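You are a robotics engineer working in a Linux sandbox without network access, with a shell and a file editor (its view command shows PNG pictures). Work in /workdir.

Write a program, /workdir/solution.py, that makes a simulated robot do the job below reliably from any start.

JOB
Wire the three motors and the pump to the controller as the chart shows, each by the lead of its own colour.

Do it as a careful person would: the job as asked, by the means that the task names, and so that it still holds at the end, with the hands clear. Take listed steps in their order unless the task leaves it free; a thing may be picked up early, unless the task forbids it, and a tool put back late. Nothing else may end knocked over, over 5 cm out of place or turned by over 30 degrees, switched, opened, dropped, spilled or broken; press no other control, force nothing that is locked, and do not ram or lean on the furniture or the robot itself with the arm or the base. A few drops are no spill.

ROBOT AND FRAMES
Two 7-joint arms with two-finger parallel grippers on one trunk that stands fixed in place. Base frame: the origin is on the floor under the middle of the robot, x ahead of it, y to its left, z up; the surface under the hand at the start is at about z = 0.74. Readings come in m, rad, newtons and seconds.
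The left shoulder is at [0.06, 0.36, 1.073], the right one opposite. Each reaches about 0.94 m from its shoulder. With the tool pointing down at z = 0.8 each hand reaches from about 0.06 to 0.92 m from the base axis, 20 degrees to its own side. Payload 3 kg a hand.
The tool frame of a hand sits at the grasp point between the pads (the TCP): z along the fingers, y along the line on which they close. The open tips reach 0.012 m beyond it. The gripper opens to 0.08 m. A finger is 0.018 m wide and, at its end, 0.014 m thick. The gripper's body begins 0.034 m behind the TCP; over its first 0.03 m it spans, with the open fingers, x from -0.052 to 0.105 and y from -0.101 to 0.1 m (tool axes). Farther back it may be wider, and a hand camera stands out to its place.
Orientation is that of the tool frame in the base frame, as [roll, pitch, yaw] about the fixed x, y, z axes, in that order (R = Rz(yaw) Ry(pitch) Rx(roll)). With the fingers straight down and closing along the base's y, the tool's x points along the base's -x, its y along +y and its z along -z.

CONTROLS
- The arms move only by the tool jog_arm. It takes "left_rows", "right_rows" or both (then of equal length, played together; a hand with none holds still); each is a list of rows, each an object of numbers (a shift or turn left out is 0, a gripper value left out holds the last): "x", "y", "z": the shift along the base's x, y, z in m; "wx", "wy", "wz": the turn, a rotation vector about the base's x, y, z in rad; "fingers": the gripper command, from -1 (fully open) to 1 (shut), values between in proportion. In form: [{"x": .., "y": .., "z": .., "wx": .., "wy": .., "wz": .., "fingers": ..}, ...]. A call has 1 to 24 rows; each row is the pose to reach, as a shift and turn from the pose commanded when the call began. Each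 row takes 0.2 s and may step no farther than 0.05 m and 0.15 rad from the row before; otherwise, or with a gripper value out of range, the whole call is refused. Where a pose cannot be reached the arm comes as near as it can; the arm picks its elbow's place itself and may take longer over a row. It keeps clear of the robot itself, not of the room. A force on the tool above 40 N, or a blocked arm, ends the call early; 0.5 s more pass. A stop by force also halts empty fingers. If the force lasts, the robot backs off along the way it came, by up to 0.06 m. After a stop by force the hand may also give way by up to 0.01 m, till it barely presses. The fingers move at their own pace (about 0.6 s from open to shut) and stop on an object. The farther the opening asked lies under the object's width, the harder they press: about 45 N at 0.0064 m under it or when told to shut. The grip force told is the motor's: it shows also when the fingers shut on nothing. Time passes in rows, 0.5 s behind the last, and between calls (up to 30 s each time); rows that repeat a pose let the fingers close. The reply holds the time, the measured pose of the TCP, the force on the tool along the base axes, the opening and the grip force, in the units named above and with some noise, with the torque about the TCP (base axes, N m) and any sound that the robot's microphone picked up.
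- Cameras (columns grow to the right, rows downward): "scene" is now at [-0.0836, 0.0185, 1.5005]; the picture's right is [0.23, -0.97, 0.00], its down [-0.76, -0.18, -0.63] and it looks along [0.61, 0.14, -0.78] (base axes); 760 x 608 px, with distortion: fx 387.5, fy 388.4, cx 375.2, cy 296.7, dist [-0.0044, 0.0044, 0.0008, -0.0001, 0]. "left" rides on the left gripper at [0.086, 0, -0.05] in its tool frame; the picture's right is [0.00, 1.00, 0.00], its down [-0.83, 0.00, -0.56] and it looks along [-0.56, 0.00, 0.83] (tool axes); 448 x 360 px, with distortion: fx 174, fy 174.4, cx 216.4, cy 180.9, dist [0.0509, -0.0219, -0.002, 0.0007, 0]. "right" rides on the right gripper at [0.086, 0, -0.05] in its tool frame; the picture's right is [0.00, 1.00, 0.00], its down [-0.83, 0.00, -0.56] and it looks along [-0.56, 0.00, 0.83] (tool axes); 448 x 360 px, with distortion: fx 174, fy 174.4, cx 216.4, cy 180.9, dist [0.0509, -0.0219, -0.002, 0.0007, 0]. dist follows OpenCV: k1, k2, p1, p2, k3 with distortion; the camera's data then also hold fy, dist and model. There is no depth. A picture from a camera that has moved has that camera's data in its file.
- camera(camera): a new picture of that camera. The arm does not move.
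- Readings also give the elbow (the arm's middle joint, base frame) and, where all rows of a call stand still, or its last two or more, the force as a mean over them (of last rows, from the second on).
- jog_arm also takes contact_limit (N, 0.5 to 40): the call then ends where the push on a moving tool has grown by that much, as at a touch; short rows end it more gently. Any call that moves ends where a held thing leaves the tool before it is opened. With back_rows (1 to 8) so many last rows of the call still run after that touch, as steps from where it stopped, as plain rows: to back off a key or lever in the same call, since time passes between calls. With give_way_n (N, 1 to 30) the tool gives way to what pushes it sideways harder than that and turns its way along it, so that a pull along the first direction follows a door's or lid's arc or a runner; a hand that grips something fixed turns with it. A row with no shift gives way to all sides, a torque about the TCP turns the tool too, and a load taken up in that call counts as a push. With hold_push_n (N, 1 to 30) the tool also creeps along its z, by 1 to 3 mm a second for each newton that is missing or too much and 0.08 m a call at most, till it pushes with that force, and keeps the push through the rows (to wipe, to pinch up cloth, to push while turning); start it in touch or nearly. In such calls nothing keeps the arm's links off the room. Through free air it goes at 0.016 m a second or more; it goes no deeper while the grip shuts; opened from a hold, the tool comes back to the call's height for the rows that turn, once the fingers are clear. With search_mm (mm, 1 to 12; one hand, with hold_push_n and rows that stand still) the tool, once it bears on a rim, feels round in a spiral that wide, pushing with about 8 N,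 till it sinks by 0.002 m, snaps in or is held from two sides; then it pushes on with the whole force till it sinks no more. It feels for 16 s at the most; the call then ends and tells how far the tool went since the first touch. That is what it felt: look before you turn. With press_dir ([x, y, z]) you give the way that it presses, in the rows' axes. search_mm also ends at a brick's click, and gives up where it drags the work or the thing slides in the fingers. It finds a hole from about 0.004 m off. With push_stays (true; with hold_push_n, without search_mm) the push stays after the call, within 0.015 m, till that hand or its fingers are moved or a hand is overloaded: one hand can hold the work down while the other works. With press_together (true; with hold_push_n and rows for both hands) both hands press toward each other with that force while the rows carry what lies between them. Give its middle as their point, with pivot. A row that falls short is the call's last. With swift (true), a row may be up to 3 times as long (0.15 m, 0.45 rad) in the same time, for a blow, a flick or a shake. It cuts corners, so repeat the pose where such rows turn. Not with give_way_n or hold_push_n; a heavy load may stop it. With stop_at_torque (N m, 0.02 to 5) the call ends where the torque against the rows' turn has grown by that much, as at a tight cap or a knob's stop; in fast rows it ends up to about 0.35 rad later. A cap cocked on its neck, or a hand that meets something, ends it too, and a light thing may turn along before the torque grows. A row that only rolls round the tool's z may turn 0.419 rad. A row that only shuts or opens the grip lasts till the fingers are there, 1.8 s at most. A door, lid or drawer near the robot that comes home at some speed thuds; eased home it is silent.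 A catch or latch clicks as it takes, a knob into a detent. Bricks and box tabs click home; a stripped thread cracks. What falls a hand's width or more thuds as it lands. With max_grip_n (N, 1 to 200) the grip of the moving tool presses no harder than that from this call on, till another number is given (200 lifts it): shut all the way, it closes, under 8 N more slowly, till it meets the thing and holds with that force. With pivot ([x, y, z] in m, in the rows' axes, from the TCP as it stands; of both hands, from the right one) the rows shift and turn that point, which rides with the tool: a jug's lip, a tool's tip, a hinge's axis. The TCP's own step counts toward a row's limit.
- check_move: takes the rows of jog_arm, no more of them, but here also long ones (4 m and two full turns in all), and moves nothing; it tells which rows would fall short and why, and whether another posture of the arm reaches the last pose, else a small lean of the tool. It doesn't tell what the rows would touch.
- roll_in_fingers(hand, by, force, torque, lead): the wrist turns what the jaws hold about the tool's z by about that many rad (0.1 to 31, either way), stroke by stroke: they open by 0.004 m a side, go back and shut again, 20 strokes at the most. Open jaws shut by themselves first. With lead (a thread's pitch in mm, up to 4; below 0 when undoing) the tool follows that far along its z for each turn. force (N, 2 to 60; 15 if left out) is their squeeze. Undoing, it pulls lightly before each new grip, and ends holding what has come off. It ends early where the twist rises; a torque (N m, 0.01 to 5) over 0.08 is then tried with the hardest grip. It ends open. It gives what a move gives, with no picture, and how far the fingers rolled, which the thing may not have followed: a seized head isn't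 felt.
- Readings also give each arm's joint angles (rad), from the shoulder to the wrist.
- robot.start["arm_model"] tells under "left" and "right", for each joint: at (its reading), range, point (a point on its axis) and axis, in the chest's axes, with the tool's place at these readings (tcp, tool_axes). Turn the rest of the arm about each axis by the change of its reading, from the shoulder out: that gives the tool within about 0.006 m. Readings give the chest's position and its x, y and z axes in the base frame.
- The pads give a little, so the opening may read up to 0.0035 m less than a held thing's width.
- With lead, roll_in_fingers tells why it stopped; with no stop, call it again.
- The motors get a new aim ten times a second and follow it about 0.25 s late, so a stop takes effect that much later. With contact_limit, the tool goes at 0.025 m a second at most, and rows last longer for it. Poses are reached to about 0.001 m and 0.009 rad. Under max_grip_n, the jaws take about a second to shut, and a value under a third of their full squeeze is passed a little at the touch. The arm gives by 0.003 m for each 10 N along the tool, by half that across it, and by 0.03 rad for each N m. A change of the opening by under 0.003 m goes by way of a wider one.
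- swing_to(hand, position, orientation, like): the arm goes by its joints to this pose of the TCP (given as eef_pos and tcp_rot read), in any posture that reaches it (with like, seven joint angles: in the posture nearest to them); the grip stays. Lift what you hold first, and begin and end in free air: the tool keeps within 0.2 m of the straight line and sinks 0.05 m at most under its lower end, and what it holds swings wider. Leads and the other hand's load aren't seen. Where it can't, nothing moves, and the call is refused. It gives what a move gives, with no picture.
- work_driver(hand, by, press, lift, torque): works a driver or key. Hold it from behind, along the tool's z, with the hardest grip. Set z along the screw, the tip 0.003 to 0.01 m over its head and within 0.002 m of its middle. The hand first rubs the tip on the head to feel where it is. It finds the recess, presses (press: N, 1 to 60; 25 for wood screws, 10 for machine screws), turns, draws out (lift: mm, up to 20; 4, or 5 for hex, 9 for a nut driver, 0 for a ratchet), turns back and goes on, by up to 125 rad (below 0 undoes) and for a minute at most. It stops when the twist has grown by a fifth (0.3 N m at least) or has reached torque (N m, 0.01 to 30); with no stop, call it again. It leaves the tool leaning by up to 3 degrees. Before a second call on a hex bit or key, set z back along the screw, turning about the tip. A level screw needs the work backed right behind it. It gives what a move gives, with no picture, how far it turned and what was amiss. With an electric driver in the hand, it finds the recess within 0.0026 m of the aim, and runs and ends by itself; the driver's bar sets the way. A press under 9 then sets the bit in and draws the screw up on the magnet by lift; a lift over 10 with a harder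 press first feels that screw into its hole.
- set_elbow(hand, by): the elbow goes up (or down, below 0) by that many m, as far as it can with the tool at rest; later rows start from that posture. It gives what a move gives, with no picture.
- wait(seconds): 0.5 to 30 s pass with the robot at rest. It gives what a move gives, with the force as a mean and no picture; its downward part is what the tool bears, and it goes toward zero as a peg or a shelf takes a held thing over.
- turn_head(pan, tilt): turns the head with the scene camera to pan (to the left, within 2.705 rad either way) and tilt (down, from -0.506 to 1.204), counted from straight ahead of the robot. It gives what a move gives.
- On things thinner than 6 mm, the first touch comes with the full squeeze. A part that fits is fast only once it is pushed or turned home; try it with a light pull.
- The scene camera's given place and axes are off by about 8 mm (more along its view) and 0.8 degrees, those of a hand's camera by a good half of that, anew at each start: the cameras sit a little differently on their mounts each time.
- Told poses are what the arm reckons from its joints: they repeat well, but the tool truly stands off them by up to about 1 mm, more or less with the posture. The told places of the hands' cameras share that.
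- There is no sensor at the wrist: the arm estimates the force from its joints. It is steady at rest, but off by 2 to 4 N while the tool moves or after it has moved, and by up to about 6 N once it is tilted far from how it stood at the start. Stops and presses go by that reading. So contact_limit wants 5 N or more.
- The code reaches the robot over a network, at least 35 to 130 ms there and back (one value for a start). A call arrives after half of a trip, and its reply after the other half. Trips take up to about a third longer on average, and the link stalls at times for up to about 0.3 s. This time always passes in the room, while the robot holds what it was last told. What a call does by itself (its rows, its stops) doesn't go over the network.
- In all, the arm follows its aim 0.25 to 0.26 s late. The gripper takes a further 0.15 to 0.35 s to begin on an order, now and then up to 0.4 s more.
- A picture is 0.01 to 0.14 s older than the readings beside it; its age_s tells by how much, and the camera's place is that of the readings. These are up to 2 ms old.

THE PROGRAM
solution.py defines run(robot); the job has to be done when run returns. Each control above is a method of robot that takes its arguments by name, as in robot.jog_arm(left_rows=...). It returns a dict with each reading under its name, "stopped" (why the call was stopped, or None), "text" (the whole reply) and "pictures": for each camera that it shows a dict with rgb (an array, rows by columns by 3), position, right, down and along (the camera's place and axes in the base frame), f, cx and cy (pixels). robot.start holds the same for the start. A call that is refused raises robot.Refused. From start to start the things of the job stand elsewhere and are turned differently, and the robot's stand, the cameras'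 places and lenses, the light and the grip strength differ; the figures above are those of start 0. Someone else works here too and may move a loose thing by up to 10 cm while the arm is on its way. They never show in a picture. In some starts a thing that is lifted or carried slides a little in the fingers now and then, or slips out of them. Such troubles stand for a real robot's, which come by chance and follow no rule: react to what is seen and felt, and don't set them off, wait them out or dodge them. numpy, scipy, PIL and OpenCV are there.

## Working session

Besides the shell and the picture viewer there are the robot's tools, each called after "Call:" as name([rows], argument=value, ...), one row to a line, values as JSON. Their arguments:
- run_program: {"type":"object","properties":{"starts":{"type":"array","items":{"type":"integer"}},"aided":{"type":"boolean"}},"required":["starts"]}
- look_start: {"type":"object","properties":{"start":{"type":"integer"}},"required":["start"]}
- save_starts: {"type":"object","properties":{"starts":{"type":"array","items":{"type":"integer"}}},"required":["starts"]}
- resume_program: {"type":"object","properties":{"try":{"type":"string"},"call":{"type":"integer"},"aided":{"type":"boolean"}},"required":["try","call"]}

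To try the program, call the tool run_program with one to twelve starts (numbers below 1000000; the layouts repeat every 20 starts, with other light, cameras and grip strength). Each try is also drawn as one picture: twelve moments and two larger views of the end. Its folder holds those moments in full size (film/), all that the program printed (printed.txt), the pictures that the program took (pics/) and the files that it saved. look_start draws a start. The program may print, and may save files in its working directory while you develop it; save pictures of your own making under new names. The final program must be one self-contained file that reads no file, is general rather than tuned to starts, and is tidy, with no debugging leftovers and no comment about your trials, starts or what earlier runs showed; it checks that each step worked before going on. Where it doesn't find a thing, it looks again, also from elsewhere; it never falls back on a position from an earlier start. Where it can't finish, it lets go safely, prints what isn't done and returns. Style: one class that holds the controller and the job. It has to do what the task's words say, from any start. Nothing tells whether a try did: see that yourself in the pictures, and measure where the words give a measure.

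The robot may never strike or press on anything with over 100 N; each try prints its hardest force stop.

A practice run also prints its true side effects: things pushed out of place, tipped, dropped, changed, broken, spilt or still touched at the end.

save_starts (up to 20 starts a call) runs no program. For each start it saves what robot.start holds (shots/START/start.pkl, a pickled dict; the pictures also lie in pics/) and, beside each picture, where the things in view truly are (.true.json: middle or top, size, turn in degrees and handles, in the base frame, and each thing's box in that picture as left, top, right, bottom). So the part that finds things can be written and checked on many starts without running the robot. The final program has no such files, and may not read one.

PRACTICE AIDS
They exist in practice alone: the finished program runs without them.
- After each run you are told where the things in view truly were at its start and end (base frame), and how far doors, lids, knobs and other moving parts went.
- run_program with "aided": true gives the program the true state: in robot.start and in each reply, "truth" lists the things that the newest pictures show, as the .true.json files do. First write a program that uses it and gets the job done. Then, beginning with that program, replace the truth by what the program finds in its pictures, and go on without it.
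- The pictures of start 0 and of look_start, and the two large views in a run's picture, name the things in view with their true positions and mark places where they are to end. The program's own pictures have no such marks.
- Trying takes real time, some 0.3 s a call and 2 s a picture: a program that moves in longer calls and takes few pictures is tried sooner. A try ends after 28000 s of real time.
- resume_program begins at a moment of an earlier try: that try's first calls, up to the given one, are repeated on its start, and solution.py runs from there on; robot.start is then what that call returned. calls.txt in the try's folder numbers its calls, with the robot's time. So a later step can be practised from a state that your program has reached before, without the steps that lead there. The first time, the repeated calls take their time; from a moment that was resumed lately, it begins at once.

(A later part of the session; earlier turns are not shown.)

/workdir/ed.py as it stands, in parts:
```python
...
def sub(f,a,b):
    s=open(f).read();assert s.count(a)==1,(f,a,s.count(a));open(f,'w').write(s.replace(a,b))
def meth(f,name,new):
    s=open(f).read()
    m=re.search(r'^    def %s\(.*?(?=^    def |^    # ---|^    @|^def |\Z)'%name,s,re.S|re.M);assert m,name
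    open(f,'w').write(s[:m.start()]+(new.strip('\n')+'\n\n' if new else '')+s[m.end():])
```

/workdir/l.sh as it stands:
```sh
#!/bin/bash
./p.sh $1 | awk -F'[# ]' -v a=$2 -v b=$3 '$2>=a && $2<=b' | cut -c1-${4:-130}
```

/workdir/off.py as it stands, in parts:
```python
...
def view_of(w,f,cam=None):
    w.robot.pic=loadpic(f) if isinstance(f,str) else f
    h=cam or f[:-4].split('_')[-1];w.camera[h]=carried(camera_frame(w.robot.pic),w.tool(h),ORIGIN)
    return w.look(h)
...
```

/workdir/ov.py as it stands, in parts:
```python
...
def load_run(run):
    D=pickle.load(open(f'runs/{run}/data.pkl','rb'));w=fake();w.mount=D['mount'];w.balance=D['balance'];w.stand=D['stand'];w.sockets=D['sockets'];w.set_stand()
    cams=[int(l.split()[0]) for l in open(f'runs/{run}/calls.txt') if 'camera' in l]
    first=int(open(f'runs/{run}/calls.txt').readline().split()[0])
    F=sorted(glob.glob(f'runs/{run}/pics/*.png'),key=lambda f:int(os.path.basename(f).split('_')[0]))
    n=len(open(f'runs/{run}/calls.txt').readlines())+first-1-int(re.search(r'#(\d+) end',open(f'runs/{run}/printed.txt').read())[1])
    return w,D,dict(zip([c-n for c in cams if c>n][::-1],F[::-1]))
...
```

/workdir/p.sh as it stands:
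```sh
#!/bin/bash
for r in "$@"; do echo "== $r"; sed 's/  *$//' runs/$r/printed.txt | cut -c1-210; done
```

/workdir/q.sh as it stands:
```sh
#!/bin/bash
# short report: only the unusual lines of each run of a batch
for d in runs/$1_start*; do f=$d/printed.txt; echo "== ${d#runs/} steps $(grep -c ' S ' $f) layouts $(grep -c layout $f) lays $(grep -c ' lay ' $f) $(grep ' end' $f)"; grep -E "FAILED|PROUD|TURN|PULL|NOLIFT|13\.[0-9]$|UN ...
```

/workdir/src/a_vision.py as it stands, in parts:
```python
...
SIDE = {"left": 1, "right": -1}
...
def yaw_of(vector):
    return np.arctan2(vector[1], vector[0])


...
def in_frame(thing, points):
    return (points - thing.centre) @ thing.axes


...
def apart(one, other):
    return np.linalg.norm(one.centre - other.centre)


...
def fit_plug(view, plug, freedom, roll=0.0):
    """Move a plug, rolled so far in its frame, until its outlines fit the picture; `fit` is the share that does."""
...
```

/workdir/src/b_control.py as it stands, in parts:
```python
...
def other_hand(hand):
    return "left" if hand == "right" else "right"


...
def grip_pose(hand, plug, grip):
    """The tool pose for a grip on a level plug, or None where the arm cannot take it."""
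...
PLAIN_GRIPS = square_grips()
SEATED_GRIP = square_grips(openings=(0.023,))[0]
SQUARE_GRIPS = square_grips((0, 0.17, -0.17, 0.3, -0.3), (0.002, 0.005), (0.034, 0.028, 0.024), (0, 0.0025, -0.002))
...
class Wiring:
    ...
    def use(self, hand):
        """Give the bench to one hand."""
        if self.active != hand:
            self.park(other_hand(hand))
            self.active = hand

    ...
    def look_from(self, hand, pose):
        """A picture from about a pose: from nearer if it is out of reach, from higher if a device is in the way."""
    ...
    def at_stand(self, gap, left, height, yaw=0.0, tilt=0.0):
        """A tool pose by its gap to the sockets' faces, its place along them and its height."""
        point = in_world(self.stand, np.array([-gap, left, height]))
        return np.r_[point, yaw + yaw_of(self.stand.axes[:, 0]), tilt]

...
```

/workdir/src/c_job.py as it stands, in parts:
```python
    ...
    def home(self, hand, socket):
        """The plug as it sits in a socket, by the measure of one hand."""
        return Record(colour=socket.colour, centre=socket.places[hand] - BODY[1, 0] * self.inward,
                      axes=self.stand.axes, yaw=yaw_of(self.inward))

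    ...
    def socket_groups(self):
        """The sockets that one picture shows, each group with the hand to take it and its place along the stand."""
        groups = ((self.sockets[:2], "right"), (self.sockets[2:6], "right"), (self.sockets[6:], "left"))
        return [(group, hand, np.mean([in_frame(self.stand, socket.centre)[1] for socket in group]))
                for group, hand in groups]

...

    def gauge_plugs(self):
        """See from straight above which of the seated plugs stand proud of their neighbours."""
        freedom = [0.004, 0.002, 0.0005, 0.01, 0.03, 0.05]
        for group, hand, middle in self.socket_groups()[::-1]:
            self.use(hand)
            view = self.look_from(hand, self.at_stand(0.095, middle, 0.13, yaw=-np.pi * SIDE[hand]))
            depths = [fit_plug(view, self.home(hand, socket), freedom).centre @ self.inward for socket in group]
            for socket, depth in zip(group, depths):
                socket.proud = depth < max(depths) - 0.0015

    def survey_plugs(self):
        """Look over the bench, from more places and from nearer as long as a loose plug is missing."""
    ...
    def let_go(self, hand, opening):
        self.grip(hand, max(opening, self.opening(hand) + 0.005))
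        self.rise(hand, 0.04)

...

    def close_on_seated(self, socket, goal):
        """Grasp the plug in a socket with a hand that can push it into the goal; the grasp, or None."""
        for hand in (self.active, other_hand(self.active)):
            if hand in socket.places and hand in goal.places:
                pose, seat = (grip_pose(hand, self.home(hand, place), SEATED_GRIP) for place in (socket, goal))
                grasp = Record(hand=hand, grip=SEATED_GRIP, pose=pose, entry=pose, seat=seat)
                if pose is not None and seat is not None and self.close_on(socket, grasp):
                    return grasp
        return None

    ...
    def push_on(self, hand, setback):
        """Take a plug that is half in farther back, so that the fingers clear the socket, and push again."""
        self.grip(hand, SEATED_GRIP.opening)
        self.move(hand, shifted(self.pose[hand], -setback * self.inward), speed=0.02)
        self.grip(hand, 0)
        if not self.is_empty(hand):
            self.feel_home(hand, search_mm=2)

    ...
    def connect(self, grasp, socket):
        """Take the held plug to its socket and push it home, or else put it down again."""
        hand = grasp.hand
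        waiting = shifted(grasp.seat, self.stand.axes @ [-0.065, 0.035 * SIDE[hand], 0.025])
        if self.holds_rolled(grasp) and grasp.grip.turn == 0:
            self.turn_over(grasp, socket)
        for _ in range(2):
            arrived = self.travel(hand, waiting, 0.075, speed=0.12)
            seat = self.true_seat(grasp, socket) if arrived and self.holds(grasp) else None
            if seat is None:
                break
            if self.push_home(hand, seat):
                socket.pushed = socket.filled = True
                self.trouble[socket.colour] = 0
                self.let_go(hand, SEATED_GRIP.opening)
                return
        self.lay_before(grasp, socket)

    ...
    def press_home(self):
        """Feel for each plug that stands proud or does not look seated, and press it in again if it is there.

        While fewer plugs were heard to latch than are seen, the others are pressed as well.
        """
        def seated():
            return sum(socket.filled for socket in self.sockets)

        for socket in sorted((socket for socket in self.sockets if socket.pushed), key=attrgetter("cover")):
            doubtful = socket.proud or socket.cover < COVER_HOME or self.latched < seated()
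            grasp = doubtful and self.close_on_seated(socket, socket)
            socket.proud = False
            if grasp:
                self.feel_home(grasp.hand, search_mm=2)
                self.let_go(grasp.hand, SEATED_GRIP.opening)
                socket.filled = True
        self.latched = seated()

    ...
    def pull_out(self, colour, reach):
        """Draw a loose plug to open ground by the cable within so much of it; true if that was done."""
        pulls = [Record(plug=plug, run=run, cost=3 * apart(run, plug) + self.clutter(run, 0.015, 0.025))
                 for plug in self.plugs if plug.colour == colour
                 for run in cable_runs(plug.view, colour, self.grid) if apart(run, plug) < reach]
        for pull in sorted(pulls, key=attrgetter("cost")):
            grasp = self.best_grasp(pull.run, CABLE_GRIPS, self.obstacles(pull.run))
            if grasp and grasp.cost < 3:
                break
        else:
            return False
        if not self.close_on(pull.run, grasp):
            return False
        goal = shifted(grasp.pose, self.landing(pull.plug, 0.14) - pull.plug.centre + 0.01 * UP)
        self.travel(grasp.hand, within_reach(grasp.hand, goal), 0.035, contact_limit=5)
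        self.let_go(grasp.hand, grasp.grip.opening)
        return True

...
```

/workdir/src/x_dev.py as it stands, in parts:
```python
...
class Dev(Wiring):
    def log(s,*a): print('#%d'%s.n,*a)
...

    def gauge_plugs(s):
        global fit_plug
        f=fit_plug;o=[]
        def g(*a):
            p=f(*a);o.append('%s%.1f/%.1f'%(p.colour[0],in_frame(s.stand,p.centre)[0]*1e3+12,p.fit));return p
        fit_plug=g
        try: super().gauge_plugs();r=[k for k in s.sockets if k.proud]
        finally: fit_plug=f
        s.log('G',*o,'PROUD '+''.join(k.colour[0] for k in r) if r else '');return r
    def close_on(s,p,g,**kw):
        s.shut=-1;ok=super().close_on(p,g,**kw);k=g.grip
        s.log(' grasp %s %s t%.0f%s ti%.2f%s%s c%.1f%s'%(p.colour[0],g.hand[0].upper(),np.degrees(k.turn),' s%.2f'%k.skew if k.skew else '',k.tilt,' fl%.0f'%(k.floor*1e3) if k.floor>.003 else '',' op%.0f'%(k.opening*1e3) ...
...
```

View /workdir/v/z.png

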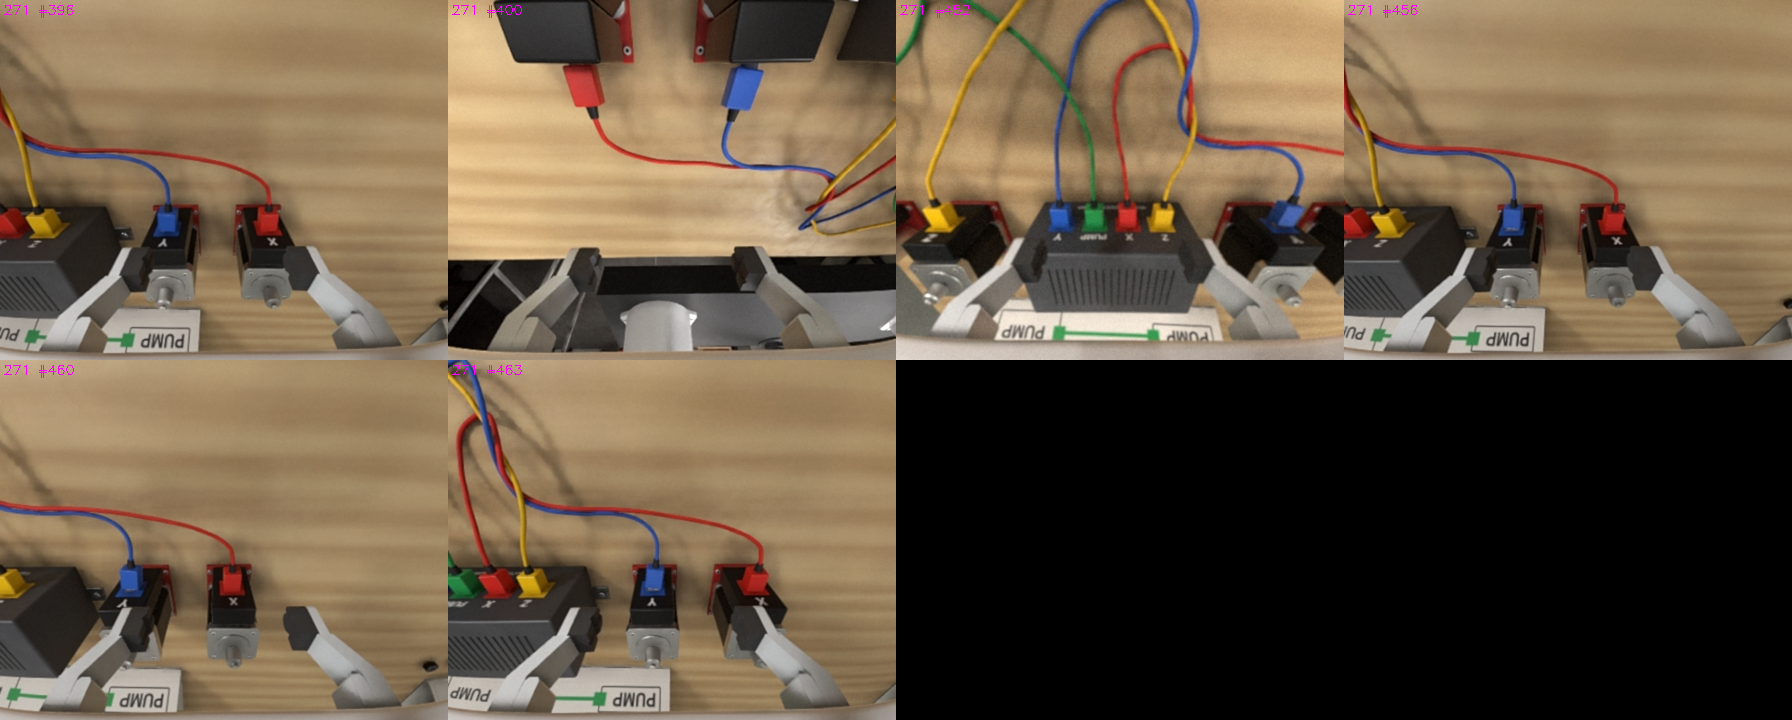

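```bash
cd /workdir && python3 - <<'E'
from ed import *
meth(C,'close_on_seated','''    def grip_at(self, socket):
        """The grip for the plug in a socket, which is narrow if another plug sits next to it."""
        crowded = any(other.pushed and 0 < apart(other, socket) < 0.05 for other in self.sockets)
        return NARROW_GRIP if crowded else PLAIN_GRIPS[0]

    def close_on_seated(self, socket, goal):
        """Grasp the plug in a socket with a hand that can push it into the goal; the grasp, or None."""
        grip = self.grip_at(socket)
        for hand in (self.active, other_hand(self.active)):
            if hand in socket.places and hand in goal.places:
                pose, seat = (grip_pose(hand, self.home(hand, place), grip) for place in (socket, goal))
                grasp = Record(hand=hand, grip=grip, pose=pose, entry=pose, seat=seat)
                if pose is not None and seat is not None and self.close_on(socket, grasp):
                    return grasp
        return None
''')
sub(B,"SEATED_GRIP =","NARROW_GRIP =")
sub(C,"self.grip(hand, SEATED_GRIP.opening)","self.grip(hand, NARROW_GRIP.opening)")
sub(C,"self.let_go(hand, SEATED_GRIP.opening)","self.let_go(hand, self.grip_at(socket).opening)")
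sub(C,"self.let_go(grasp.hand, SEATED_GRIP.opening)","self.let_go(grasp.hand, grasp.grip.opening)")
meth(C,'gauge_plugs','''    def gauge_plugs(self):
        """See from straight above which of the seated plugs stand proud of their neighbours."""
        freedom = [0.004, 0.003, 0.0005, 0.01, 0.03, 0.15]
        for group, hand, middle in self.socket_groups()[::-1]:
            self.use(hand)
            view = self.look_from(hand, self.at_stand(0.095, middle, 0.13, yaw=-np.pi * SIDE[hand]))
            plugs = [fit_plug(view, fit_plug(view, self.home(hand, socket), freedom), freedom) for socket in group]
            for socket, plug in zip(group, plugs):
                socket.proud = any((other.centre - plug.centre) @ self.inward > 0.0015 and other.fit > 0.3
                                   for other in plugs)
''')
sub(X,"s.log('G',*o,","s.log('G',*o[1::2],")
E
grep -n SEATED_GRIP src/[abc]_*.py src/x_dev.py; ./mk.sh x_dev; python3 - <<'E'
from ov import *
fr=[0.004, 0.003, 0.0005, 0.01, 0.03, 0.15]
for run,ns in (('070_start271',(400,)),('066_start268',(14,))):
  w,D,F=load_run(run)
  for n in ns:
    v=view_of(w,F[n]);h=F[n][:-4].split('_')[-1]
    for k in w.sockets:
        if abs(k.centre[1]-v.centre[1])<.07:
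            hm=w.home(h,k);p=fit_plug(v,fit_plug(v,hm,fr),fr);print(k.colour,in_frame(hm,p.centre)*1e3,np.degrees(yaw_of(p.axes[:,0])).round(1),p.fit)
E
```

```text
blue [-3.4468 -0.4646 -0.0639] -4.7 0.2920353982300885
red [-0.0041  0.6424 -0.7675] 3.5 0.6173913043478261
blue [-0.4195 -1.3038 -0.048 ] -0.6 0.5639097744360902
green [ 0.2858 -1.0049 -0.5924] -0.2 0.3409090909090909
red [ 0.1032 -0.8492 -0.7066] -0.5 0.5151515151515151
yellow [-0.3894 -1.6007  0.01  ] 2.0 0.37777777777777777
```

Call:
run_program(starts=[260,270,280,290,291,294,295,299,311,315,308,331])

```text
start 260: the program ran to its end; ended at 694 s after 367 calls; force stops 0; side effects: none; picture: runs/071_start260/film.png
truly, at the start (base frame, m): red lead middle [0.493, 0.387, 0.743]; red plug middle [0.436, 0.263, 0.747], turned 170.0 degrees; red plug middle [0.464, 0.244, 0.748], turned 154.0 degrees; blue lead middle [0.591, -0.154, 0.742]; blue plug middle [0.543, -0.019, 0.747], turned 11.0 degrees; blue plug middle [0.587, -0.011, 0.747], turned 11.0 degrees; yellow lead middle [0.548, 0.271, 0.743]; yellow plug middle [0.61, 0.141, 0.747], turned -148.0 degrees; yellow plug middle [0.645, 0.168, 0.747], turned -145.0 degrees; green lead middle [0.41, 0.005, 0.741]; green plug middle [0.465, 0.137, 0.747], turned -32.0 degrees; green plug middle [0.503, 0.114, 0.747], turned -32.0 degrees
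truly, at the end (base frame, m): red lead middle [0.596, 0.254, 0.759]; red plug middle [0.667, 0.128, 0.784], turned -91.0 degrees; red plug middle [0.668, 0.4, 0.785], turned -89.0 degrees; blue lead middle [0.54, 0.174, 0.757]; blue plug middle [0.668, 0.29, 0.785], turned -90.0 degrees; blue plug middle [0.667, 0.056, 0.783], turned -89.0 degrees; yellow lead middle [0.541, 0.047, 0.755]; yellow plug middle [0.668, -0.07, 0.785], turned -90.0 degrees; yellow plug middle [0.668, 0.164, 0.785], turned -90.0 degrees; green lead middle [0.547, -0.042, 0.758]; green plug middle [0.668, 0.092, 0.785], turned -91.0 degrees; green plug middle [0.668, -0.18, 0.785], turned -91.0 degrees

start 270: the program ran to its end; ended at 1193 s after 681 calls; force stops 0; side effects: none; picture: runs/071_start270/film.png
truly, at the start (base frame, m): red lead middle [0.64, 0.197, 0.743]; red plug middle [0.555, 0.077, 0.747], turned 151.0 degrees; red plug middle [0.597, 0.065, 0.747], turned 155.0 degrees; blue lead middle [0.741, -0.228, 0.742]; blue plug middle [0.684, -0.107, 0.747], turned 32.0 degrees; blue plug middle [0.721, -0.083, 0.747], turned 32.0 degrees; yellow lead middle [0.698, 0.137, 0.743]; yellow plug middle [0.662, 0.0, 0.747], turned 173.0 degrees; yellow plug middle [0.705, -0.007, 0.747], turned 173.0 degrees; green lead middle [0.601, -0.214, 0.742]; green plug middle [0.581, -0.073, 0.747], turned -1.0 degrees; green plug middle [0.625, -0.073, 0.747], turned -1.0 degrees
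truly, at the end (base frame, m): red lead middle [0.647, 0.154, 0.766]; red plug middle [0.768, 0.3, 0.785], turned 91.0 degrees; red plug middle [0.768, 0.028, 0.785], turned -91.0 degrees; blue lead middle [0.642, 0.055, 0.761]; blue plug middle [0.768, 0.19, 0.785], turned -89.0 degrees; blue plug middle [0.768, -0.044, 0.785], turned -90.0 degrees; yellow lead middle [0.661, -0.028, 0.762]; yellow plug middle [0.768, -0.17, 0.785], turned -90.0 degrees; yellow plug middle [0.767, 0.063, 0.785], turned -87.0 degrees; green lead middle [0.646, -0.142, 0.758]; green plug middle [0.768, -0.007, 0.785], turned -92.0 degrees; green plug middle [0.768, -0.28, 0.785], turned -91.0 degrees

start 280: the program ran to its end; ended at 616 s after 361 calls; force stops 0; side effects: none; picture: runs/071_start280/film.png
truly, at the start (base frame, m): red lead middle [0.493, 0.387, 0.743]; red plug middle [0.436, 0.263, 0.747], turned 170.0 degrees; red plug middle [0.464, 0.244, 0.748], turned 154.0 degrees; blue lead middle [0.591, -0.154, 0.742]; blue plug middle [0.543, -0.019, 0.747], turned 11.0 degrees; blue plug middle [0.587, -0.011, 0.747], turned 11.0 degrees; yellow lead middle [0.548, 0.271, 0.743]; yellow plug middle [0.61, 0.141, 0.747], turned -148.0 degrees; yellow plug middle [0.645, 0.168, 0.747], turned -145.0 degrees; green lead middle [0.41, 0.005, 0.741]; green plug middle [0.465, 0.137, 0.747], turned -32.0 degrees; green plug middle [0.503, 0.114, 0.747], turned -32.0 degrees
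truly, at the end (base frame, m): red lead middle [0.551, 0.259, 0.762]; red plug middle [0.668, 0.128, 0.785], turned -90.0 degrees; red plug middle [0.668, 0.4, 0.785], turned -89.0 degrees; blue lead middle [0.54, 0.175, 0.76]; blue plug middle [0.668, 0.29, 0.785], turned -89.0 degrees; blue plug middle [0.668, 0.056, 0.786], turned -90.0 degrees; yellow lead middle [0.54, 0.048, 0.756]; yellow plug middle [0.668, -0.07, 0.785], turned -90.0 degrees; yellow plug middle [0.668, 0.163, 0.785], turned -87.0 degrees; green lead middle [0.546, -0.041, 0.758]; green plug middle [0.668, 0.093, 0.785], turned -92.0 degrees; green plug middle [0.668, -0.18, 0.785], turned -91.0 degrees

start 290: the program ran to its end; ended at 958 s after 508 calls; force stops 0; side effects: none; picture: runs/071_start290/film.png
truly, at the start (base frame, m): red lead middle [0.64, 0.197, 0.743]; red plug middle [0.555, 0.077, 0.747], turned 151.0 degrees; red plug middle [0.597, 0.065, 0.747], turned 155.0 degrees; blue lead middle [0.741, -0.228, 0.742]; blue plug middle [0.684, -0.107, 0.747], turned 32.0 degrees; blue plug middle [0.721, -0.083, 0.747], turned 32.0 degrees; yellow lead middle [0.698, 0.137, 0.743]; yellow plug middle [0.662, 0.0, 0.747], turned 173.0 degrees; yellow plug middle [0.705, -0.007, 0.747], turned 173.0 degrees; green lead middle [0.601, -0.214, 0.742]; green plug middle [0.581, -0.073, 0.747], turned -1.0 degrees; green plug middle [0.625, -0.073, 0.747], turned -1.0 degrees
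truly, at the end (base frame, m): red lead middle [0.658, 0.153, 0.773]; red plug middle [0.768, 0.3, 0.785], turned 91.0 degrees; red plug middle [0.768, 0.028, 0.785], turned 90.0 degrees; blue lead middle [0.644, 0.088, 0.76]; blue plug middle [0.768, 0.19, 0.785], turned -90.0 degrees; blue plug middle [0.768, -0.044, 0.785], turned -90.0 degrees; yellow lead middle [0.652, -0.061, 0.755]; yellow plug middle [0.768, -0.17, 0.785], turned -90.0 degrees; yellow plug middle [0.768, 0.064, 0.785], turned 89.0 degrees; green lead middle [0.646, -0.142, 0.757]; green plug middle [0.768, -0.008, 0.784], turned -91.0 degrees; green plug middle [0.768, -0.28, 0.785], turned -90.0 degrees

start 291: the program ran to its end; ended at 1025 s after 581 calls; force stops 1, the hardest at 40 N; side effects: none; picture: runs/071_start291/film.png
truly, at the start (base frame, m): red lead middle [0.368, 0.267, 0.742]; red plug middle [0.36, 0.124, 0.747], turned -174.0 degrees; red plug middle [0.404, 0.129, 0.747], turned -174.0 degrees; blue lead middle [0.419, -0.137, 0.742]; blue plug middle [0.457, 0.001, 0.747], turned -24.0 degrees; blue plug middle [0.497, -0.017, 0.747], turned -24.0 degrees; yellow lead middle [0.432, 0.352, 0.742]; yellow plug middle [0.474, 0.215, 0.747], turned -154.0 degrees; yellow plug middle [0.513, 0.234, 0.747], turned -154.0 degrees; green lead middle [0.471, -0.07, 0.747]; green plug middle [0.451, 0.069, 0.747], turned -4.0 degrees; green plug middle [0.495, 0.065, 0.747], turned -4.0 degrees
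truly, at the end (base frame, m): red lead middle [0.445, 0.259, 0.758]; red plug middle [0.568, 0.128, 0.785], turned -90.0 degrees; red plug middle [0.568, 0.399, 0.785], turned -88.0 degrees; blue lead middle [0.445, 0.197, 0.762]; blue plug middle [0.568, 0.29, 0.785], turned -90.0 degrees; blue plug middle [0.568, 0.056, 0.785], turned -92.0 degrees; yellow lead middle [0.448, 0.045, 0.768]; yellow plug middle [0.568, 0.164, 0.785], turned -89.0 degrees; yellow plug middle [0.568, -0.07, 0.785], turned -90.0 degrees; green lead middle [0.469, -0.042, 0.759]; green plug middle [0.567, -0.178, 0.785], turned -95.0 degrees; green plug middle [0.568, 0.092, 0.785], turned -89.0 degrees

start 294: the program ran to its end; ended at 802 s after 456 calls; force stops 0; side effects: none; picture: runs/071_start294/film.png
truly, at the start (base frame, m): red lead middle [0.543, 0.232, 0.742]; red plug middle [0.532, 0.09, 0.747], turned -175.0 degrees; red plug middle [0.576, 0.093, 0.747], turned -175.0 degrees; blue lead middle [0.656, -0.308, 0.742]; blue plug middle [0.645, -0.165, 0.747], turned -4.0 degrees; blue plug middle [0.689, -0.168, 0.747], turned -4.0 degrees; yellow lead middle [0.618, 0.136, 0.742]; yellow plug middle [0.563, 0.002, 0.747], turned 173.0 degrees; yellow plug middle [0.607, -0.003, 0.747], turned 173.0 degrees; green lead middle [0.515, -0.334, 0.742]; green plug middle [0.514, -0.191, 0.747], turned -9.0 degrees; green plug middle [0.558, -0.197, 0.747], turned -9.0 degrees
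truly, at the end (base frame, m): red lead middle [0.596, 0.113, 0.761]; red plug middle [0.718, -0.022, 0.786], turned -91.0 degrees; red plug middle [0.717, 0.249, 0.786], turned -88.0 degrees; blue lead middle [0.61, 0.026, 0.767]; blue plug middle [0.718, 0.14, 0.786], turned 91.0 degrees; blue plug middle [0.718, -0.094, 0.785], turned 90.0 degrees; yellow lead middle [0.592, -0.091, 0.757]; yellow plug middle [0.718, -0.22, 0.785], turned -90.0 degrees; yellow plug middle [0.717, 0.014, 0.784], turned -90.0 degrees; green lead middle [0.596, -0.191, 0.758]; green plug middle [0.718, -0.057, 0.785], turned -92.0 degrees; green plug middle [0.718, -0.329, 0.785], turned -92.0 degrees

start 295: the program ran to its end; ended at 805 s after 509 calls; force stops 0; side effects: none; picture: runs/071_start295/film.png
truly, at the start (base frame, m): red lead middle [0.5, 0.264, 0.743]; red plug middle [0.472, 0.129, 0.747], turned -173.0 degrees; red plug middle [0.519, 0.118, 0.747], turned 178.0 degrees; blue lead middle [0.566, -0.084, 0.742]; blue plug middle [0.596, 0.057, 0.747], turned -15.0 degrees; blue plug middle [0.635, 0.038, 0.747], turned -18.0 degrees; yellow lead middle [0.466, 0.324, 0.744]; yellow plug middle [0.537, 0.205, 0.749], turned -139.0 degrees; yellow plug middle [0.574, 0.223, 0.747], turned -144.0 degrees; green lead middle [0.501, -0.153, 0.743]; green plug middle [0.491, -0.01, 0.747], turned 1.0 degrees; green plug middle [0.513, -0.013, 0.747], turned 2.0 degrees; wiring chart middle [0.947, 0.058, 0.873], turned -100.0 degrees
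truly, at the end (base frame, m): red lead middle [0.604, 0.297, 0.763]; red plug middle [0.668, 0.128, 0.785], turned 89.0 degrees; red plug middle [0.668, 0.4, 0.785], turned -90.0 degrees; blue lead middle [0.542, 0.161, 0.761]; blue plug middle [0.668, 0.29, 0.785], turned -89.0 degrees; blue plug middle [0.668, 0.056, 0.785], turned -90.0 degrees; yellow lead middle [0.539, 0.051, 0.759]; yellow plug middle [0.668, -0.07, 0.785], turned -90.0 degrees; yellow plug middle [0.667, 0.163, 0.785], turned -86.0 degrees; green lead middle [0.547, -0.043, 0.757]; green plug middle [0.667, 0.093, 0.784], turned -92.0 degrees; green plug middle [0.668, -0.18, 0.785], turned -90.0 degrees

start 299: the program ran to its end; ended at 694 s after 404 calls; force stops 0; side effects: none; picture: runs/071_start299/film.png
truly, at the start (base frame, m): red lead middle [0.522, 0.223, 0.742]; red plug middle [0.454, 0.097, 0.747], turned 160.0 degrees; red plug middle [0.496, 0.082, 0.747], turned 160.0 degrees; blue lead middle [0.624, -0.187, 0.742]; blue plug middle [0.57, -0.061, 0.747], turned 27.0 degrees; blue plug middle [0.609, -0.041, 0.747], turned 27.0 degrees; yellow lead middle [0.661, 0.158, 0.769]; yellow plug middle [0.586, 0.044, 0.747], turned 160.0 degrees; yellow plug middle [0.628, 0.029, 0.747], turned 160.0 degrees; green lead middle [0.415, -0.124, 0.742]; green plug middle [0.439, 0.017, 0.747], turned -19.0 degrees; green plug middle [0.481, 0.003, 0.747], turned -19.0 degrees
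truly, at the end (base frame, m): red lead middle [0.545, 0.163, 0.761]; red plug middle [0.668, 0.029, 0.785], turned -92.0 degrees; red plug middle [0.668, 0.3, 0.785], turned -89.0 degrees; blue lead middle [0.542, 0.085, 0.758]; blue plug middle [0.668, 0.19, 0.785], turned -90.0 degrees; blue plug middle [0.668, -0.044, 0.785], turned -90.0 degrees; yellow lead middle [0.543, -0.057, 0.757]; yellow plug middle [0.668, -0.17, 0.785], turned -90.0 degrees; yellow plug middle [0.668, 0.064, 0.785], turned 92.0 degrees; green lead middle [0.546, -0.144, 0.762]; green plug middle [0.668, -0.008, 0.786], turned -90.0 degrees; green plug middle [0.668, -0.28, 0.785], turned -90.0 degrees

start 311: the program ran to its end; ended at 730 s after 425 calls; force stops 0; side effects: none; picture: runs/071_start311/film.png
truly, at the start (base frame, m): red lead middle [0.368, 0.267, 0.742]; red plug middle [0.36, 0.124, 0.747], turned -174.0 degrees; red plug middle [0.404, 0.129, 0.747], turned -174.0 degrees; blue lead middle [0.419, -0.137, 0.742]; blue plug middle [0.457, 0.001, 0.747], turned -24.0 degrees; blue plug middle [0.497, -0.017, 0.747], turned -24.0 degrees; yellow lead middle [0.432, 0.352, 0.742]; yellow plug middle [0.474, 0.215, 0.747], turned -154.0 degrees; yellow plug middle [0.513, 0.234, 0.747], turned -154.0 degrees; green lead middle [0.471, -0.07, 0.747]; green plug middle [0.451, 0.069, 0.747], turned -4.0 degrees; green plug middle [0.495, 0.065, 0.747], turned -4.0 degrees
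truly, at the end (base frame, m): red lead middle [0.446, 0.258, 0.758]; red plug middle [0.568, 0.128, 0.785], turned -90.0 degrees; red plug middle [0.568, 0.4, 0.785], turned -89.0 degrees; blue lead middle [0.457, 0.142, 0.76]; blue plug middle [0.566, 0.289, 0.784], turned -89.0 degrees; blue plug middle [0.568, 0.056, 0.785], turned -90.0 degrees; yellow lead middle [0.44, 0.066, 0.761]; yellow plug middle [0.567, -0.069, 0.786], turned -93.0 degrees; yellow plug middle [0.568, 0.164, 0.786], turned -90.0 degrees; green lead middle [0.47, -0.044, 0.759]; green plug middle [0.567, -0.179, 0.785], turned -94.0 degrees; green plug middle [0.568, 0.092, 0.785], turned -89.0 degrees

start 315: the program ran to its end; ended at 976 s after 548 calls; force stops 1, the hardest at 40 N; side effects: none; picture: runs/071_start315/film.png
truly, at the start (base frame, m): red lead middle [0.5, 0.264, 0.743]; red plug middle [0.472, 0.129, 0.747], turned -173.0 degrees; red plug middle [0.519, 0.118, 0.747], turned 178.0 degrees; blue lead middle [0.566, -0.084, 0.742]; blue plug middle [0.596, 0.057, 0.747], turned -15.0 degrees; blue plug middle [0.635, 0.038, 0.747], turned -18.0 degrees; yellow lead middle [0.466, 0.324, 0.744]; yellow plug middle [0.537, 0.205, 0.749], turned -139.0 degrees; yellow plug middle [0.574, 0.223, 0.747], turned -144.0 degrees; green lead middle [0.501, -0.153, 0.743]; green plug middle [0.491, -0.01, 0.747], turned 1.0 degrees; green plug middle [0.513, -0.013, 0.747], turned 2.0 degrees
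truly, at the end (base frame, m): red lead middle [0.598, 0.267, 0.76]; red plug middle [0.668, 0.128, 0.785], turned -90.0 degrees; red plug middle [0.668, 0.4, 0.785], turned -90.0 degrees; blue lead middle [0.541, 0.175, 0.757]; blue plug middle [0.668, 0.29, 0.785], turned -90.0 degrees; blue plug middle [0.668, 0.056, 0.785], turned -90.0 degrees; yellow lead middle [0.541, 0.049, 0.757]; yellow plug middle [0.668, -0.07, 0.785], turned -91.0 degrees; yellow plug middle [0.668, 0.164, 0.785], turned -90.0 degrees; green lead middle [0.547, -0.043, 0.757]; green plug middle [0.668, 0.092, 0.784], turned -90.0 degrees; green plug middle [0.668, -0.18, 0.785], turned -91.0 degrees

start 308: the program ran to its end; ended at 725 s after 388 calls; force stops 0; side effects: none; picture: runs/071_start308/film.png
truly, at the start (base frame, m): red lead middle [0.493, 0.288, 0.743]; red plug middle [0.406, 0.175, 0.747], turned 151.0 degrees; red plug middle [0.445, 0.153, 0.747], turned 151.0 degrees; blue lead middle [0.528, -0.069, 0.742]; blue plug middle [0.557, 0.071, 0.747], turned -20.0 degrees; blue plug middle [0.598, 0.055, 0.747], turned -21.0 degrees; yellow lead middle [0.562, 0.362, 0.743]; yellow plug middle [0.557, 0.22, 0.747], turned -177.0 degrees; yellow plug middle [0.6, 0.223, 0.747], turned -173.0 degrees; green lead middle [0.436, -0.159, 0.742]; green plug middle [0.432, -0.016, 0.747], turned -7.0 degrees; green plug middle [0.476, -0.021, 0.747], turned -7.0 degrees
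truly, at the end (base frame, m): red lead middle [0.569, 0.266, 0.758]; red plug middle [0.618, 0.128, 0.785], turned 90.0 degrees; red plug middle [0.618, 0.4, 0.785], turned -90.0 degrees; blue lead middle [0.491, 0.175, 0.757]; blue plug middle [0.618, 0.29, 0.785], turned -90.0 degrees; blue plug middle [0.618, 0.056, 0.785], turned -90.0 degrees; yellow lead middle [0.491, 0.052, 0.755]; yellow plug middle [0.618, -0.07, 0.785], turned -91.0 degrees; yellow plug middle [0.617, 0.164, 0.784], turned -88.0 degrees; green lead middle [0.499, -0.045, 0.758]; green plug middle [0.617, 0.093, 0.785], turned -92.0 degrees; green plug middle [0.617, -0.179, 0.785], turned -91.0 degrees

start 331: the program ran to its end; ended at 1360 s after 740 calls; force stops 0; side effects: none; picture: runs/071_start331/film.png
truly, at the start (base frame, m): red lead middle [0.368, 0.267, 0.742]; red plug middle [0.36, 0.124, 0.747], turned -174.0 degrees; red plug middle [0.404, 0.129, 0.747], turned -174.0 degrees; blue lead middle [0.419, -0.137, 0.742]; blue plug middle [0.457, 0.001, 0.747], turned -24.0 degrees; blue plug middle [0.497, -0.017, 0.747], turned -24.0 degrees; yellow lead middle [0.432, 0.352, 0.742]; yellow plug middle [0.474, 0.215, 0.747], turned -154.0 degrees; yellow plug middle [0.513, 0.234, 0.747], turned -154.0 degrees; green lead middle [0.471, -0.07, 0.747]; green plug middle [0.451, 0.069, 0.747], turned -4.0 degrees; green plug middle [0.495, 0.065, 0.747], turned -4.0 degrees
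truly, at the end (base frame, m): red lead middle [0.446, 0.254, 0.758]; red plug middle [0.568, 0.128, 0.785], turned -90.0 degrees; red plug middle [0.568, 0.4, 0.785], turned -90.0 degrees; blue lead middle [0.449, 0.18, 0.755]; blue plug middle [0.568, 0.29, 0.784], turned -90.0 degrees; blue plug middle [0.568, 0.056, 0.785], turned -91.0 degrees; yellow lead middle [0.44, 0.053, 0.761]; yellow plug middle [0.568, -0.07, 0.785], turned -90.0 degrees; yellow plug middle [0.568, 0.164, 0.786], turned -90.0 degrees; green lead middle [0.446, -0.044, 0.761]; green plug middle [0.568, 0.092, 0.785], turned -90.0 degrees; green plug middle [0.568, -0.18, 0.785], turned -90.0 degrees
```

```bash
cd /workdir && for d in runs/071_*; do echo $d $(grep -h -E " G |40 N|force" $d/printed.txt | cut -c1-120); done; python3 - <<'E'
from ov import *
w,D,F=load_run('066_start268');print(F.keys())
for fr in ([0.004, 0.002, 0.0005, 0.01, 0.03, 0.05],[0.004, 0.003, 0.0005, 0.01, 0.03, 0.15]):
    n=14;v=view_of(w,F[n]);h=F[n][:-4].split('_')[-1]
    for k in w.sockets[2:6]:
            hm=w.home(h,k);p=fit_plug(v,hm,fr);q=fit_plug(v,p,fr);print(k.colour,in_frame(hm,p.centre)*1e3,'%.2f'%p.fit,in_frame(hm,q.centre)*1e3,'%.2f'%q.fit)
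E
```

```text
runs/071_start260 #364 G b0.1/0.5 r0.1/0.6 b-0.0/0.6 g-0.7/0.5 r-0.8/0.5 y-1.1/0.6 g-0.3/0.6 y-0.7/0.6
runs/071_start270 #678 G b0.8/0.4 r1.5/0.6 b-0.5/0.5 g-0.6/0.5 r-0.2/0.6 y-0.5/0.6 g-0.5/0.6 y-0.8/0.6
runs/071_start280 #357 G b0.8/0.4 r0.9/0.6 b-0.5/0.5 g-0.9/0.6 r-0.5/0.6 y-0.9/0.6 g-1.1/0.6 y-1.2/0.6
runs/071_start290 #494 G b0.0/0.4 r-0.0/0.5 b0.0/0.5 g0.4/0.6 r0.4/0.6 y0.1/0.5 g0.4/0.5 y0.1/0.5
runs/071_start291 #224 ~ the force on the tool passed its limit at 40 N (the readings (114,-87,26) #578 G b1.6/0.5 r1.1/0.5 b0.7/0.4 g0.8/0.6 r1.1/0.4 y0.8/0.6 g-0.1/0.4 y-0.5/0.6
runs/071_start294 #454 G b0.6/0.4 r0.6/0.6 b-0.3/0.4 g-0.6/0.5 r-0.5/0.6 y-0.8/0.6 g-0.7/0.5 y-0.7/0.6
runs/071_start295 #507 G b-1.0/0.4 r-0.9/0.6 b-0.1/0.5 g-0.9/0.6 r0.1/0.6 y0.0/0.4 g-0.5/0.6 y0.3/0.6
runs/071_start299 #400 G b1.5/0.5 r1.3/0.5 b-1.3/0.4 g-1.1/0.7 r-1.5/0.6 y-1.5/0.6 g-1.0/0.5 y-1.4/0.6
runs/071_start308 #384 G b-0.8/0.4 r-0.8/0.6 b-0.6/0.5 g-0.9/0.6 r-0.8/0.6 y-1.1/0.4 g-0.5/0.5 y-0.5/0.6
runs/071_start311 #421 G b-1.3/0.4 r-0.2/0.6 b-1.4/0.5 g-1.7/0.6 r-1.8/0.5 y-2.3/0.6 g-1.1/0.5 y-2.5/0.6
runs/071_start315 #411 ~ the force on the tool passed its limit at 40 N (the readings (75,-47,26) #525 G b0.1/0.4 r0.3/0.6 b-0.1/0.6 g1.5/0.3 r0.6/0.5 y0.9/0.6 g0.1/0.6 y-0.4/0.6
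runs/071_start331 #738 G b-0.6/0.4 r-0.1/0.6 b-0.3/0.5 g0.5/0.6 r-0.1/0.6 y-0.3/0.5 g0.6/0.5 y-0.3/0.6
dict_keys([34, 27, 19, 14, 9, 6])
blue [-0.3776 -1.3435 -0.1097] 0.54 [-0.4181 -1.3002 -0.0392] 0.56
green [ 1.218  -1.001  -0.3788] 0.37 [ 0.3158 -1.0087 -0.6019] 0.35
red [-0.043  -0.8545 -0.6245] 0.45 [ 0.0649 -0.8355 -0.7518] 0.50
yellow [-0.4792 -1.5965 -0.0487] 0.41 [-0.3846 -1.5947  0.0039] 0.39
blue [-0.3791 -1.3504 -0.1235] 0.54 [-0.4195 -1.3038 -0.048 ] 0.56
green [ 1.2279 -0.9959 -0.3641] 0.34 [ 0.2858 -1.0049 -0.5924] 0.34
red [-0.0386 -0.8509 -0.6219] 0.46 [ 0.1032 -0.8492 -0.7066] 0.52
yellow [-0.4776 -1.6088 -0.0271] 0.41 [-0.3894 -1.6007  0.01  ] 0.38
```

```bash
cd /workdir && ./l.sh 071_start291 205 240 | grep -v SWING; ./l.sh 071_start315 395 425 | grep -v SWING; ./l.sh 071_start315 495 560 | grep -v SWING; ./q.sh 071 14 | grep -v SWING | cut -c1-110 | grep -v "heard: snap"
```

```text
#209 S b(115,-87)74 b(84,-127)60 y(106,105)-64 y(66,124)-64
#224    ~ the force on the tool passed its limit at 40 N (the readings  (114,-87,26)
#224  grasp b L t-90 ti-0.55 fl10 op38 c2.7 (115,-87) 22.9
#225  lay (162,-80)
#233 S b(164,-80)84 b(84,-126)66 y(106,106)-64 y(67,124)-62
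#402  grasp b L t-90 s-0.18 ti0.55 fl10 op38 c5.3 (83,-53) FAILED 0.0
#405 S b(44,-72)68 b(76,-47)62
#405  PULL blue
#405  PULL False (110,0)
#411    ~ the force on the tool passed its limit at 40 N (the readings  (75,-47,26)
#413  grasp b L t-90 s0.18 ti0.00 fl11 op38 c9.0 (75,-47) FAILED 10.8
#416 S b(44,-72)68 b(69,-46)68
#416  PULL blue
#416  PULL False (110,0)
#423  grasp b L t90 ti-0.55 fl10 op38 c9.2 (71,-46) 22.8
#424  lay (149,-36)
#504 I g1.30 y1.12 b1.36 g0.77 r1.16 y1.05 b1.45 r1.19 latched 8
#515    ~ None ['SHORT row 5 (row 5: joint 1 at its end (1 is at the shoulder); short by 0.013 m and 0.052 rad)'] (107,-38,136)
#525 G b0.1/0.4 r0.3/0.6 b-0.1/0.6 g1.5/0.3 r0.6/0.5 y0.9/0.6 g0.1/0.6 y-0.4/0.6
#527    ~ None ['SHORT row 3 (row 3: joint 1 at its end (1 is at the shoulder); short by 0.009 m and 0.122 rad)'] (28,-51,109)
#530  grasp g R t0 ti0.18 op23 c0.0 (17,-18) FAILED -1.0
#534  grasp g L t0 ti0.18 op23 c0.0 (17,-18) 17.1
#542  grasp y L t0 ti0.18 op23 c0.0 (17,54) 17.1
#548 end
== 071_start260 steps 10 layouts 2 lays 2 #356    ~ None ['SHORT row 5 (row 5: joint 1 at its end (1 is at the
#367 end
#247  grasp r L t0 ti0.18 c0.0 (265,115) 13.5
#269  TURN 17.5 f0.69[-4.7 -0.1 2.8 -3]
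#356    ~ None ['SHORT row 5 (row 5: joint 1 at its end (1 is at the shoulder); short by 0.013 m and 0.052 rad
== 071_start270 steps 18 layouts 2 lays 2 #681 end
#241 S b(96,-116)122 b(59,-94)120 MISSING
#241  PULL red
#241  PULL False (150,-90)
#241  UNPLUG red
#247    ~ None ['heard: pop'] (34,288,54)
#344  NOLIFT 3
#360  PULL blue
#360  PULL False (110,0)
#360  UNPLUG blue
#365    ~ None ['heard: pop'] (30,179,53)
#366  NOLIFT 3
#398  PULL blue
#398  PULL False (110,0)
== 071_start280 steps 11 layouts 2 lays 3 #361 end
== 071_start290 steps 12 layouts 3 lays 2 #508 end
#203  grasp y L t0 ti0.05 fl5 c1.7 (186,-87) 13.4
#221  TURN 17.3 f0.68[-1.9 -0.3 2.2 0]
#258  PULL red
#258  PULL False (150,-90)
#258  UNPLUG red
#262    ~ None ['heard: pop'] (32,289,54)
#276   UNSOUND f0.87[2.0 -0.1 -8.4 -39] (82,53,78)
#348  grasp r L t0 ti0.18 c0.0 (159,118) 13.4
#372  TURN 17.3 f0.70[-3.4 -0.1 2.2 1]
#416  NOLIFT 3
#431  PULL blue
#439  PULL True (166,-149)
== 071_start291 steps 16 layouts 1 lays 4 #257    ~ None ['SHORT row 9 (row 9: joint 1, 3 at its end (1 is at 
#259    ~ None ['SHORT row 1 (row 1: joint 1, 3 at its end (1 is at the shoulder); short by 0.011 m and 0.017 
#260    ~ None ['SHORT row 1 (row 1: joint 1, 3 at its end (1 is at the shoulder); short by 0.01 m and 0.017 r
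#568    ~ None ['SHORT row 6 (row 6: joint 1 at its end (1 is at the shoulder); short by 0.009 m and 0.035 rad
#581 end
#201  grasp b L t0 ti0.05 fl5 c5.3 e-50 (125,-113) FAILED 5.2
#224    ~ the force on the tool passed its limit at 40 N (the readings  (114,-87,26)
#257    ~ None ['SHORT row 9 (row 9: joint 1, 3 at its end (1 is at the shoulder); short by 0.0 m and 0.0 rad)
#259    ~ None ['SHORT row 1 (row 1: joint 1, 3 at its end (1 is at the shoulder); short by 0.011 m and 0.017 
#260    ~ None ['SHORT row 1 (row 1: joint 1, 3 at its end (1 is at the shoulder); short by 0.01 m and 0.017 r
#322  NOLIFT 3
#339  PULL yellow
#346  grasp y R t0 s-0.35 ti0.25 op29 c1.2 (76,153) FAILED 0.0
#346  PULL False (76,153)
#346  UNPLUG yellow
#351    ~ None ['heard: pop'] (32,-179,53)
#353  NOLIFT 3
#389    ~ it sank and bears again, or is held from two sides; the comm  (13,180,54)
== 071_start294 steps 13 layouts 2 lays 2 #456 end
#244  NOLIFT 3
#260  PULL blue
#264    ~ touch  (111,-112,35)
#266  PULL True (111,-112)
#269  PULL blue
#269  PULL False (110,-0)
#269  UNPLUG blue
#273    ~ None ['heard: pop'] (32,180,53)
#276  NOLIFT 3
#303  PULL blue
#310  grasp b L t0 ti0.25 op24 c2.7 (81,-65) FAILED 0.0
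#310  PULL False (81,-65)
== 071_start295 steps 17 layouts 1 lays 6 #509 end
#184   UNSOUND f0.72[5.4 0.0 6.2 -1] (135,105,87)
#319  NOLIFT 3
#322   UNSOUND f0.74[-1.3 -0.2 -10.3 -20] (82,216,78)
#341  NOLIFT 3
#352  PULL blue
#357    ~ touch  (218,-34,35)
#360  PULL True (218,-34)
#365  PULL blue
#373  PULL True (176,-125)
#388   UNSOUND f0.52 SNAG[1.2 1.2 -0.0 2] (129,-124,72)
#389    ~ None ['heard: pop'] (165,-165,32)
#426  grasp y R t0 ti0.18 c0.0 (17,-181) FAILED 0.0
== 071_start299 steps 11 layouts 2 lays 3 #404 end
#126  grasp y R t0 ti0.18 c0.0 (136,-29) 13.2
#140    ~ None ['heard: thud'] (129,-37,135)
#145  TURN 0.0 f0.57[-7.3 0.1 -1.8 27]
#158  grasp y R t0 ti0.18 c0.0 (161,28) 13.3
#179  TURN 17.2 f0.46[-6.2 -0.2 2.4 3]
== 071_start308 steps 11 layouts 2 lays 3 #388 end
#321    ~ the held thing left the tool; the commanded pose is now the   (183,3,72)
== 071_start311 steps 13 layouts 1 lays 3 #411    ~ None ['SHORT row 6 (row 6: joint 1 at its end (1 is at the
#425 end
#109    ~ touch  (186,-175,17)
#193  grasp b L t0 ti0.05 fl5 c5.2 e-50 (124,-113) FAILED 11.7
#323  NOLIFT 3
#343  PULL yellow
#349    ~ touch  (174,214,35)
#351  PULL True (174,214)
#411    ~ None ['SHORT row 6 (row 6: joint 1 at its end (1 is at the shoulder); short by 0.009 m and 0.035 rad
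== 071_start315 steps 16 layouts 2 lays 3 #515    ~ None ['SHORT row 5 (row 5: joint 1 at its end (1 is at the
#527    ~ None ['SHORT row 3 (row 3: joint 1 at its end (1 is at the shoulder); short by 0.009 m and 0.122 rad
#548 end
#223  AIM not seen r(167,6)-106/1.08
#244  AIM not seen r(166,4)-112/1.03
#319  PULL red
#330  PULL True (113,141)
#393  PULL blue
#393  PULL False (110,170)
#402  grasp b L t-90 s-0.18 ti0.55 fl10 op38 c5.3 (83,-53) FAILED 0.0
#405  PULL blue
#405  PULL False (110,0)
#411    ~ the force on the tool passed its limit at 40 N (the readings  (75,-47,26)
#413  grasp b L t-90 s0.18 ti0.00 fl11 op38 c9.0 (75,-47) FAILED 10.8
#416  PULL blue
#416  PULL False (110,0)
== 071_start331 steps 20 layouts 3 lays 6 #740 end
#209   UNSOUND f0.55 SNAG[3.3 0.2 -1.1 -2] (124,-114,73)
#214    ~ None ['heard: pop'] (219,470,270)
#228    ~ touch  (162,-95,27)
#232  grasp b L t0 ti0.05 fl5 op24 c3.1 (163,-95) FAILED -1.0
#269  grasp g R t0 ti0.18 c0.0 (18,-289) FAILED 0.0
#326   UNSOUND f0.77[9.8 -0.4 -0.6 -1] (191,-151,72)
#383   UNSOUND f0.77 SNAG[-0.8 0.1 3.4 0] (136,-87,72)
#391    ~ None ['heard: pop'] (219,470,270)
#454  grasp g L t0 ti0.18 op23 c0.0 (17,-18) FAILED 0.0
#460  grasp g R t0 ti0.18 op23 c0.0 (17,-17) FAILED 0.0
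#492 S y(106,105)-64 y(66,124)-64 MISSING
#492  PULL green
#492  PULL False (150,-90)
#492  UNPLUG green
```

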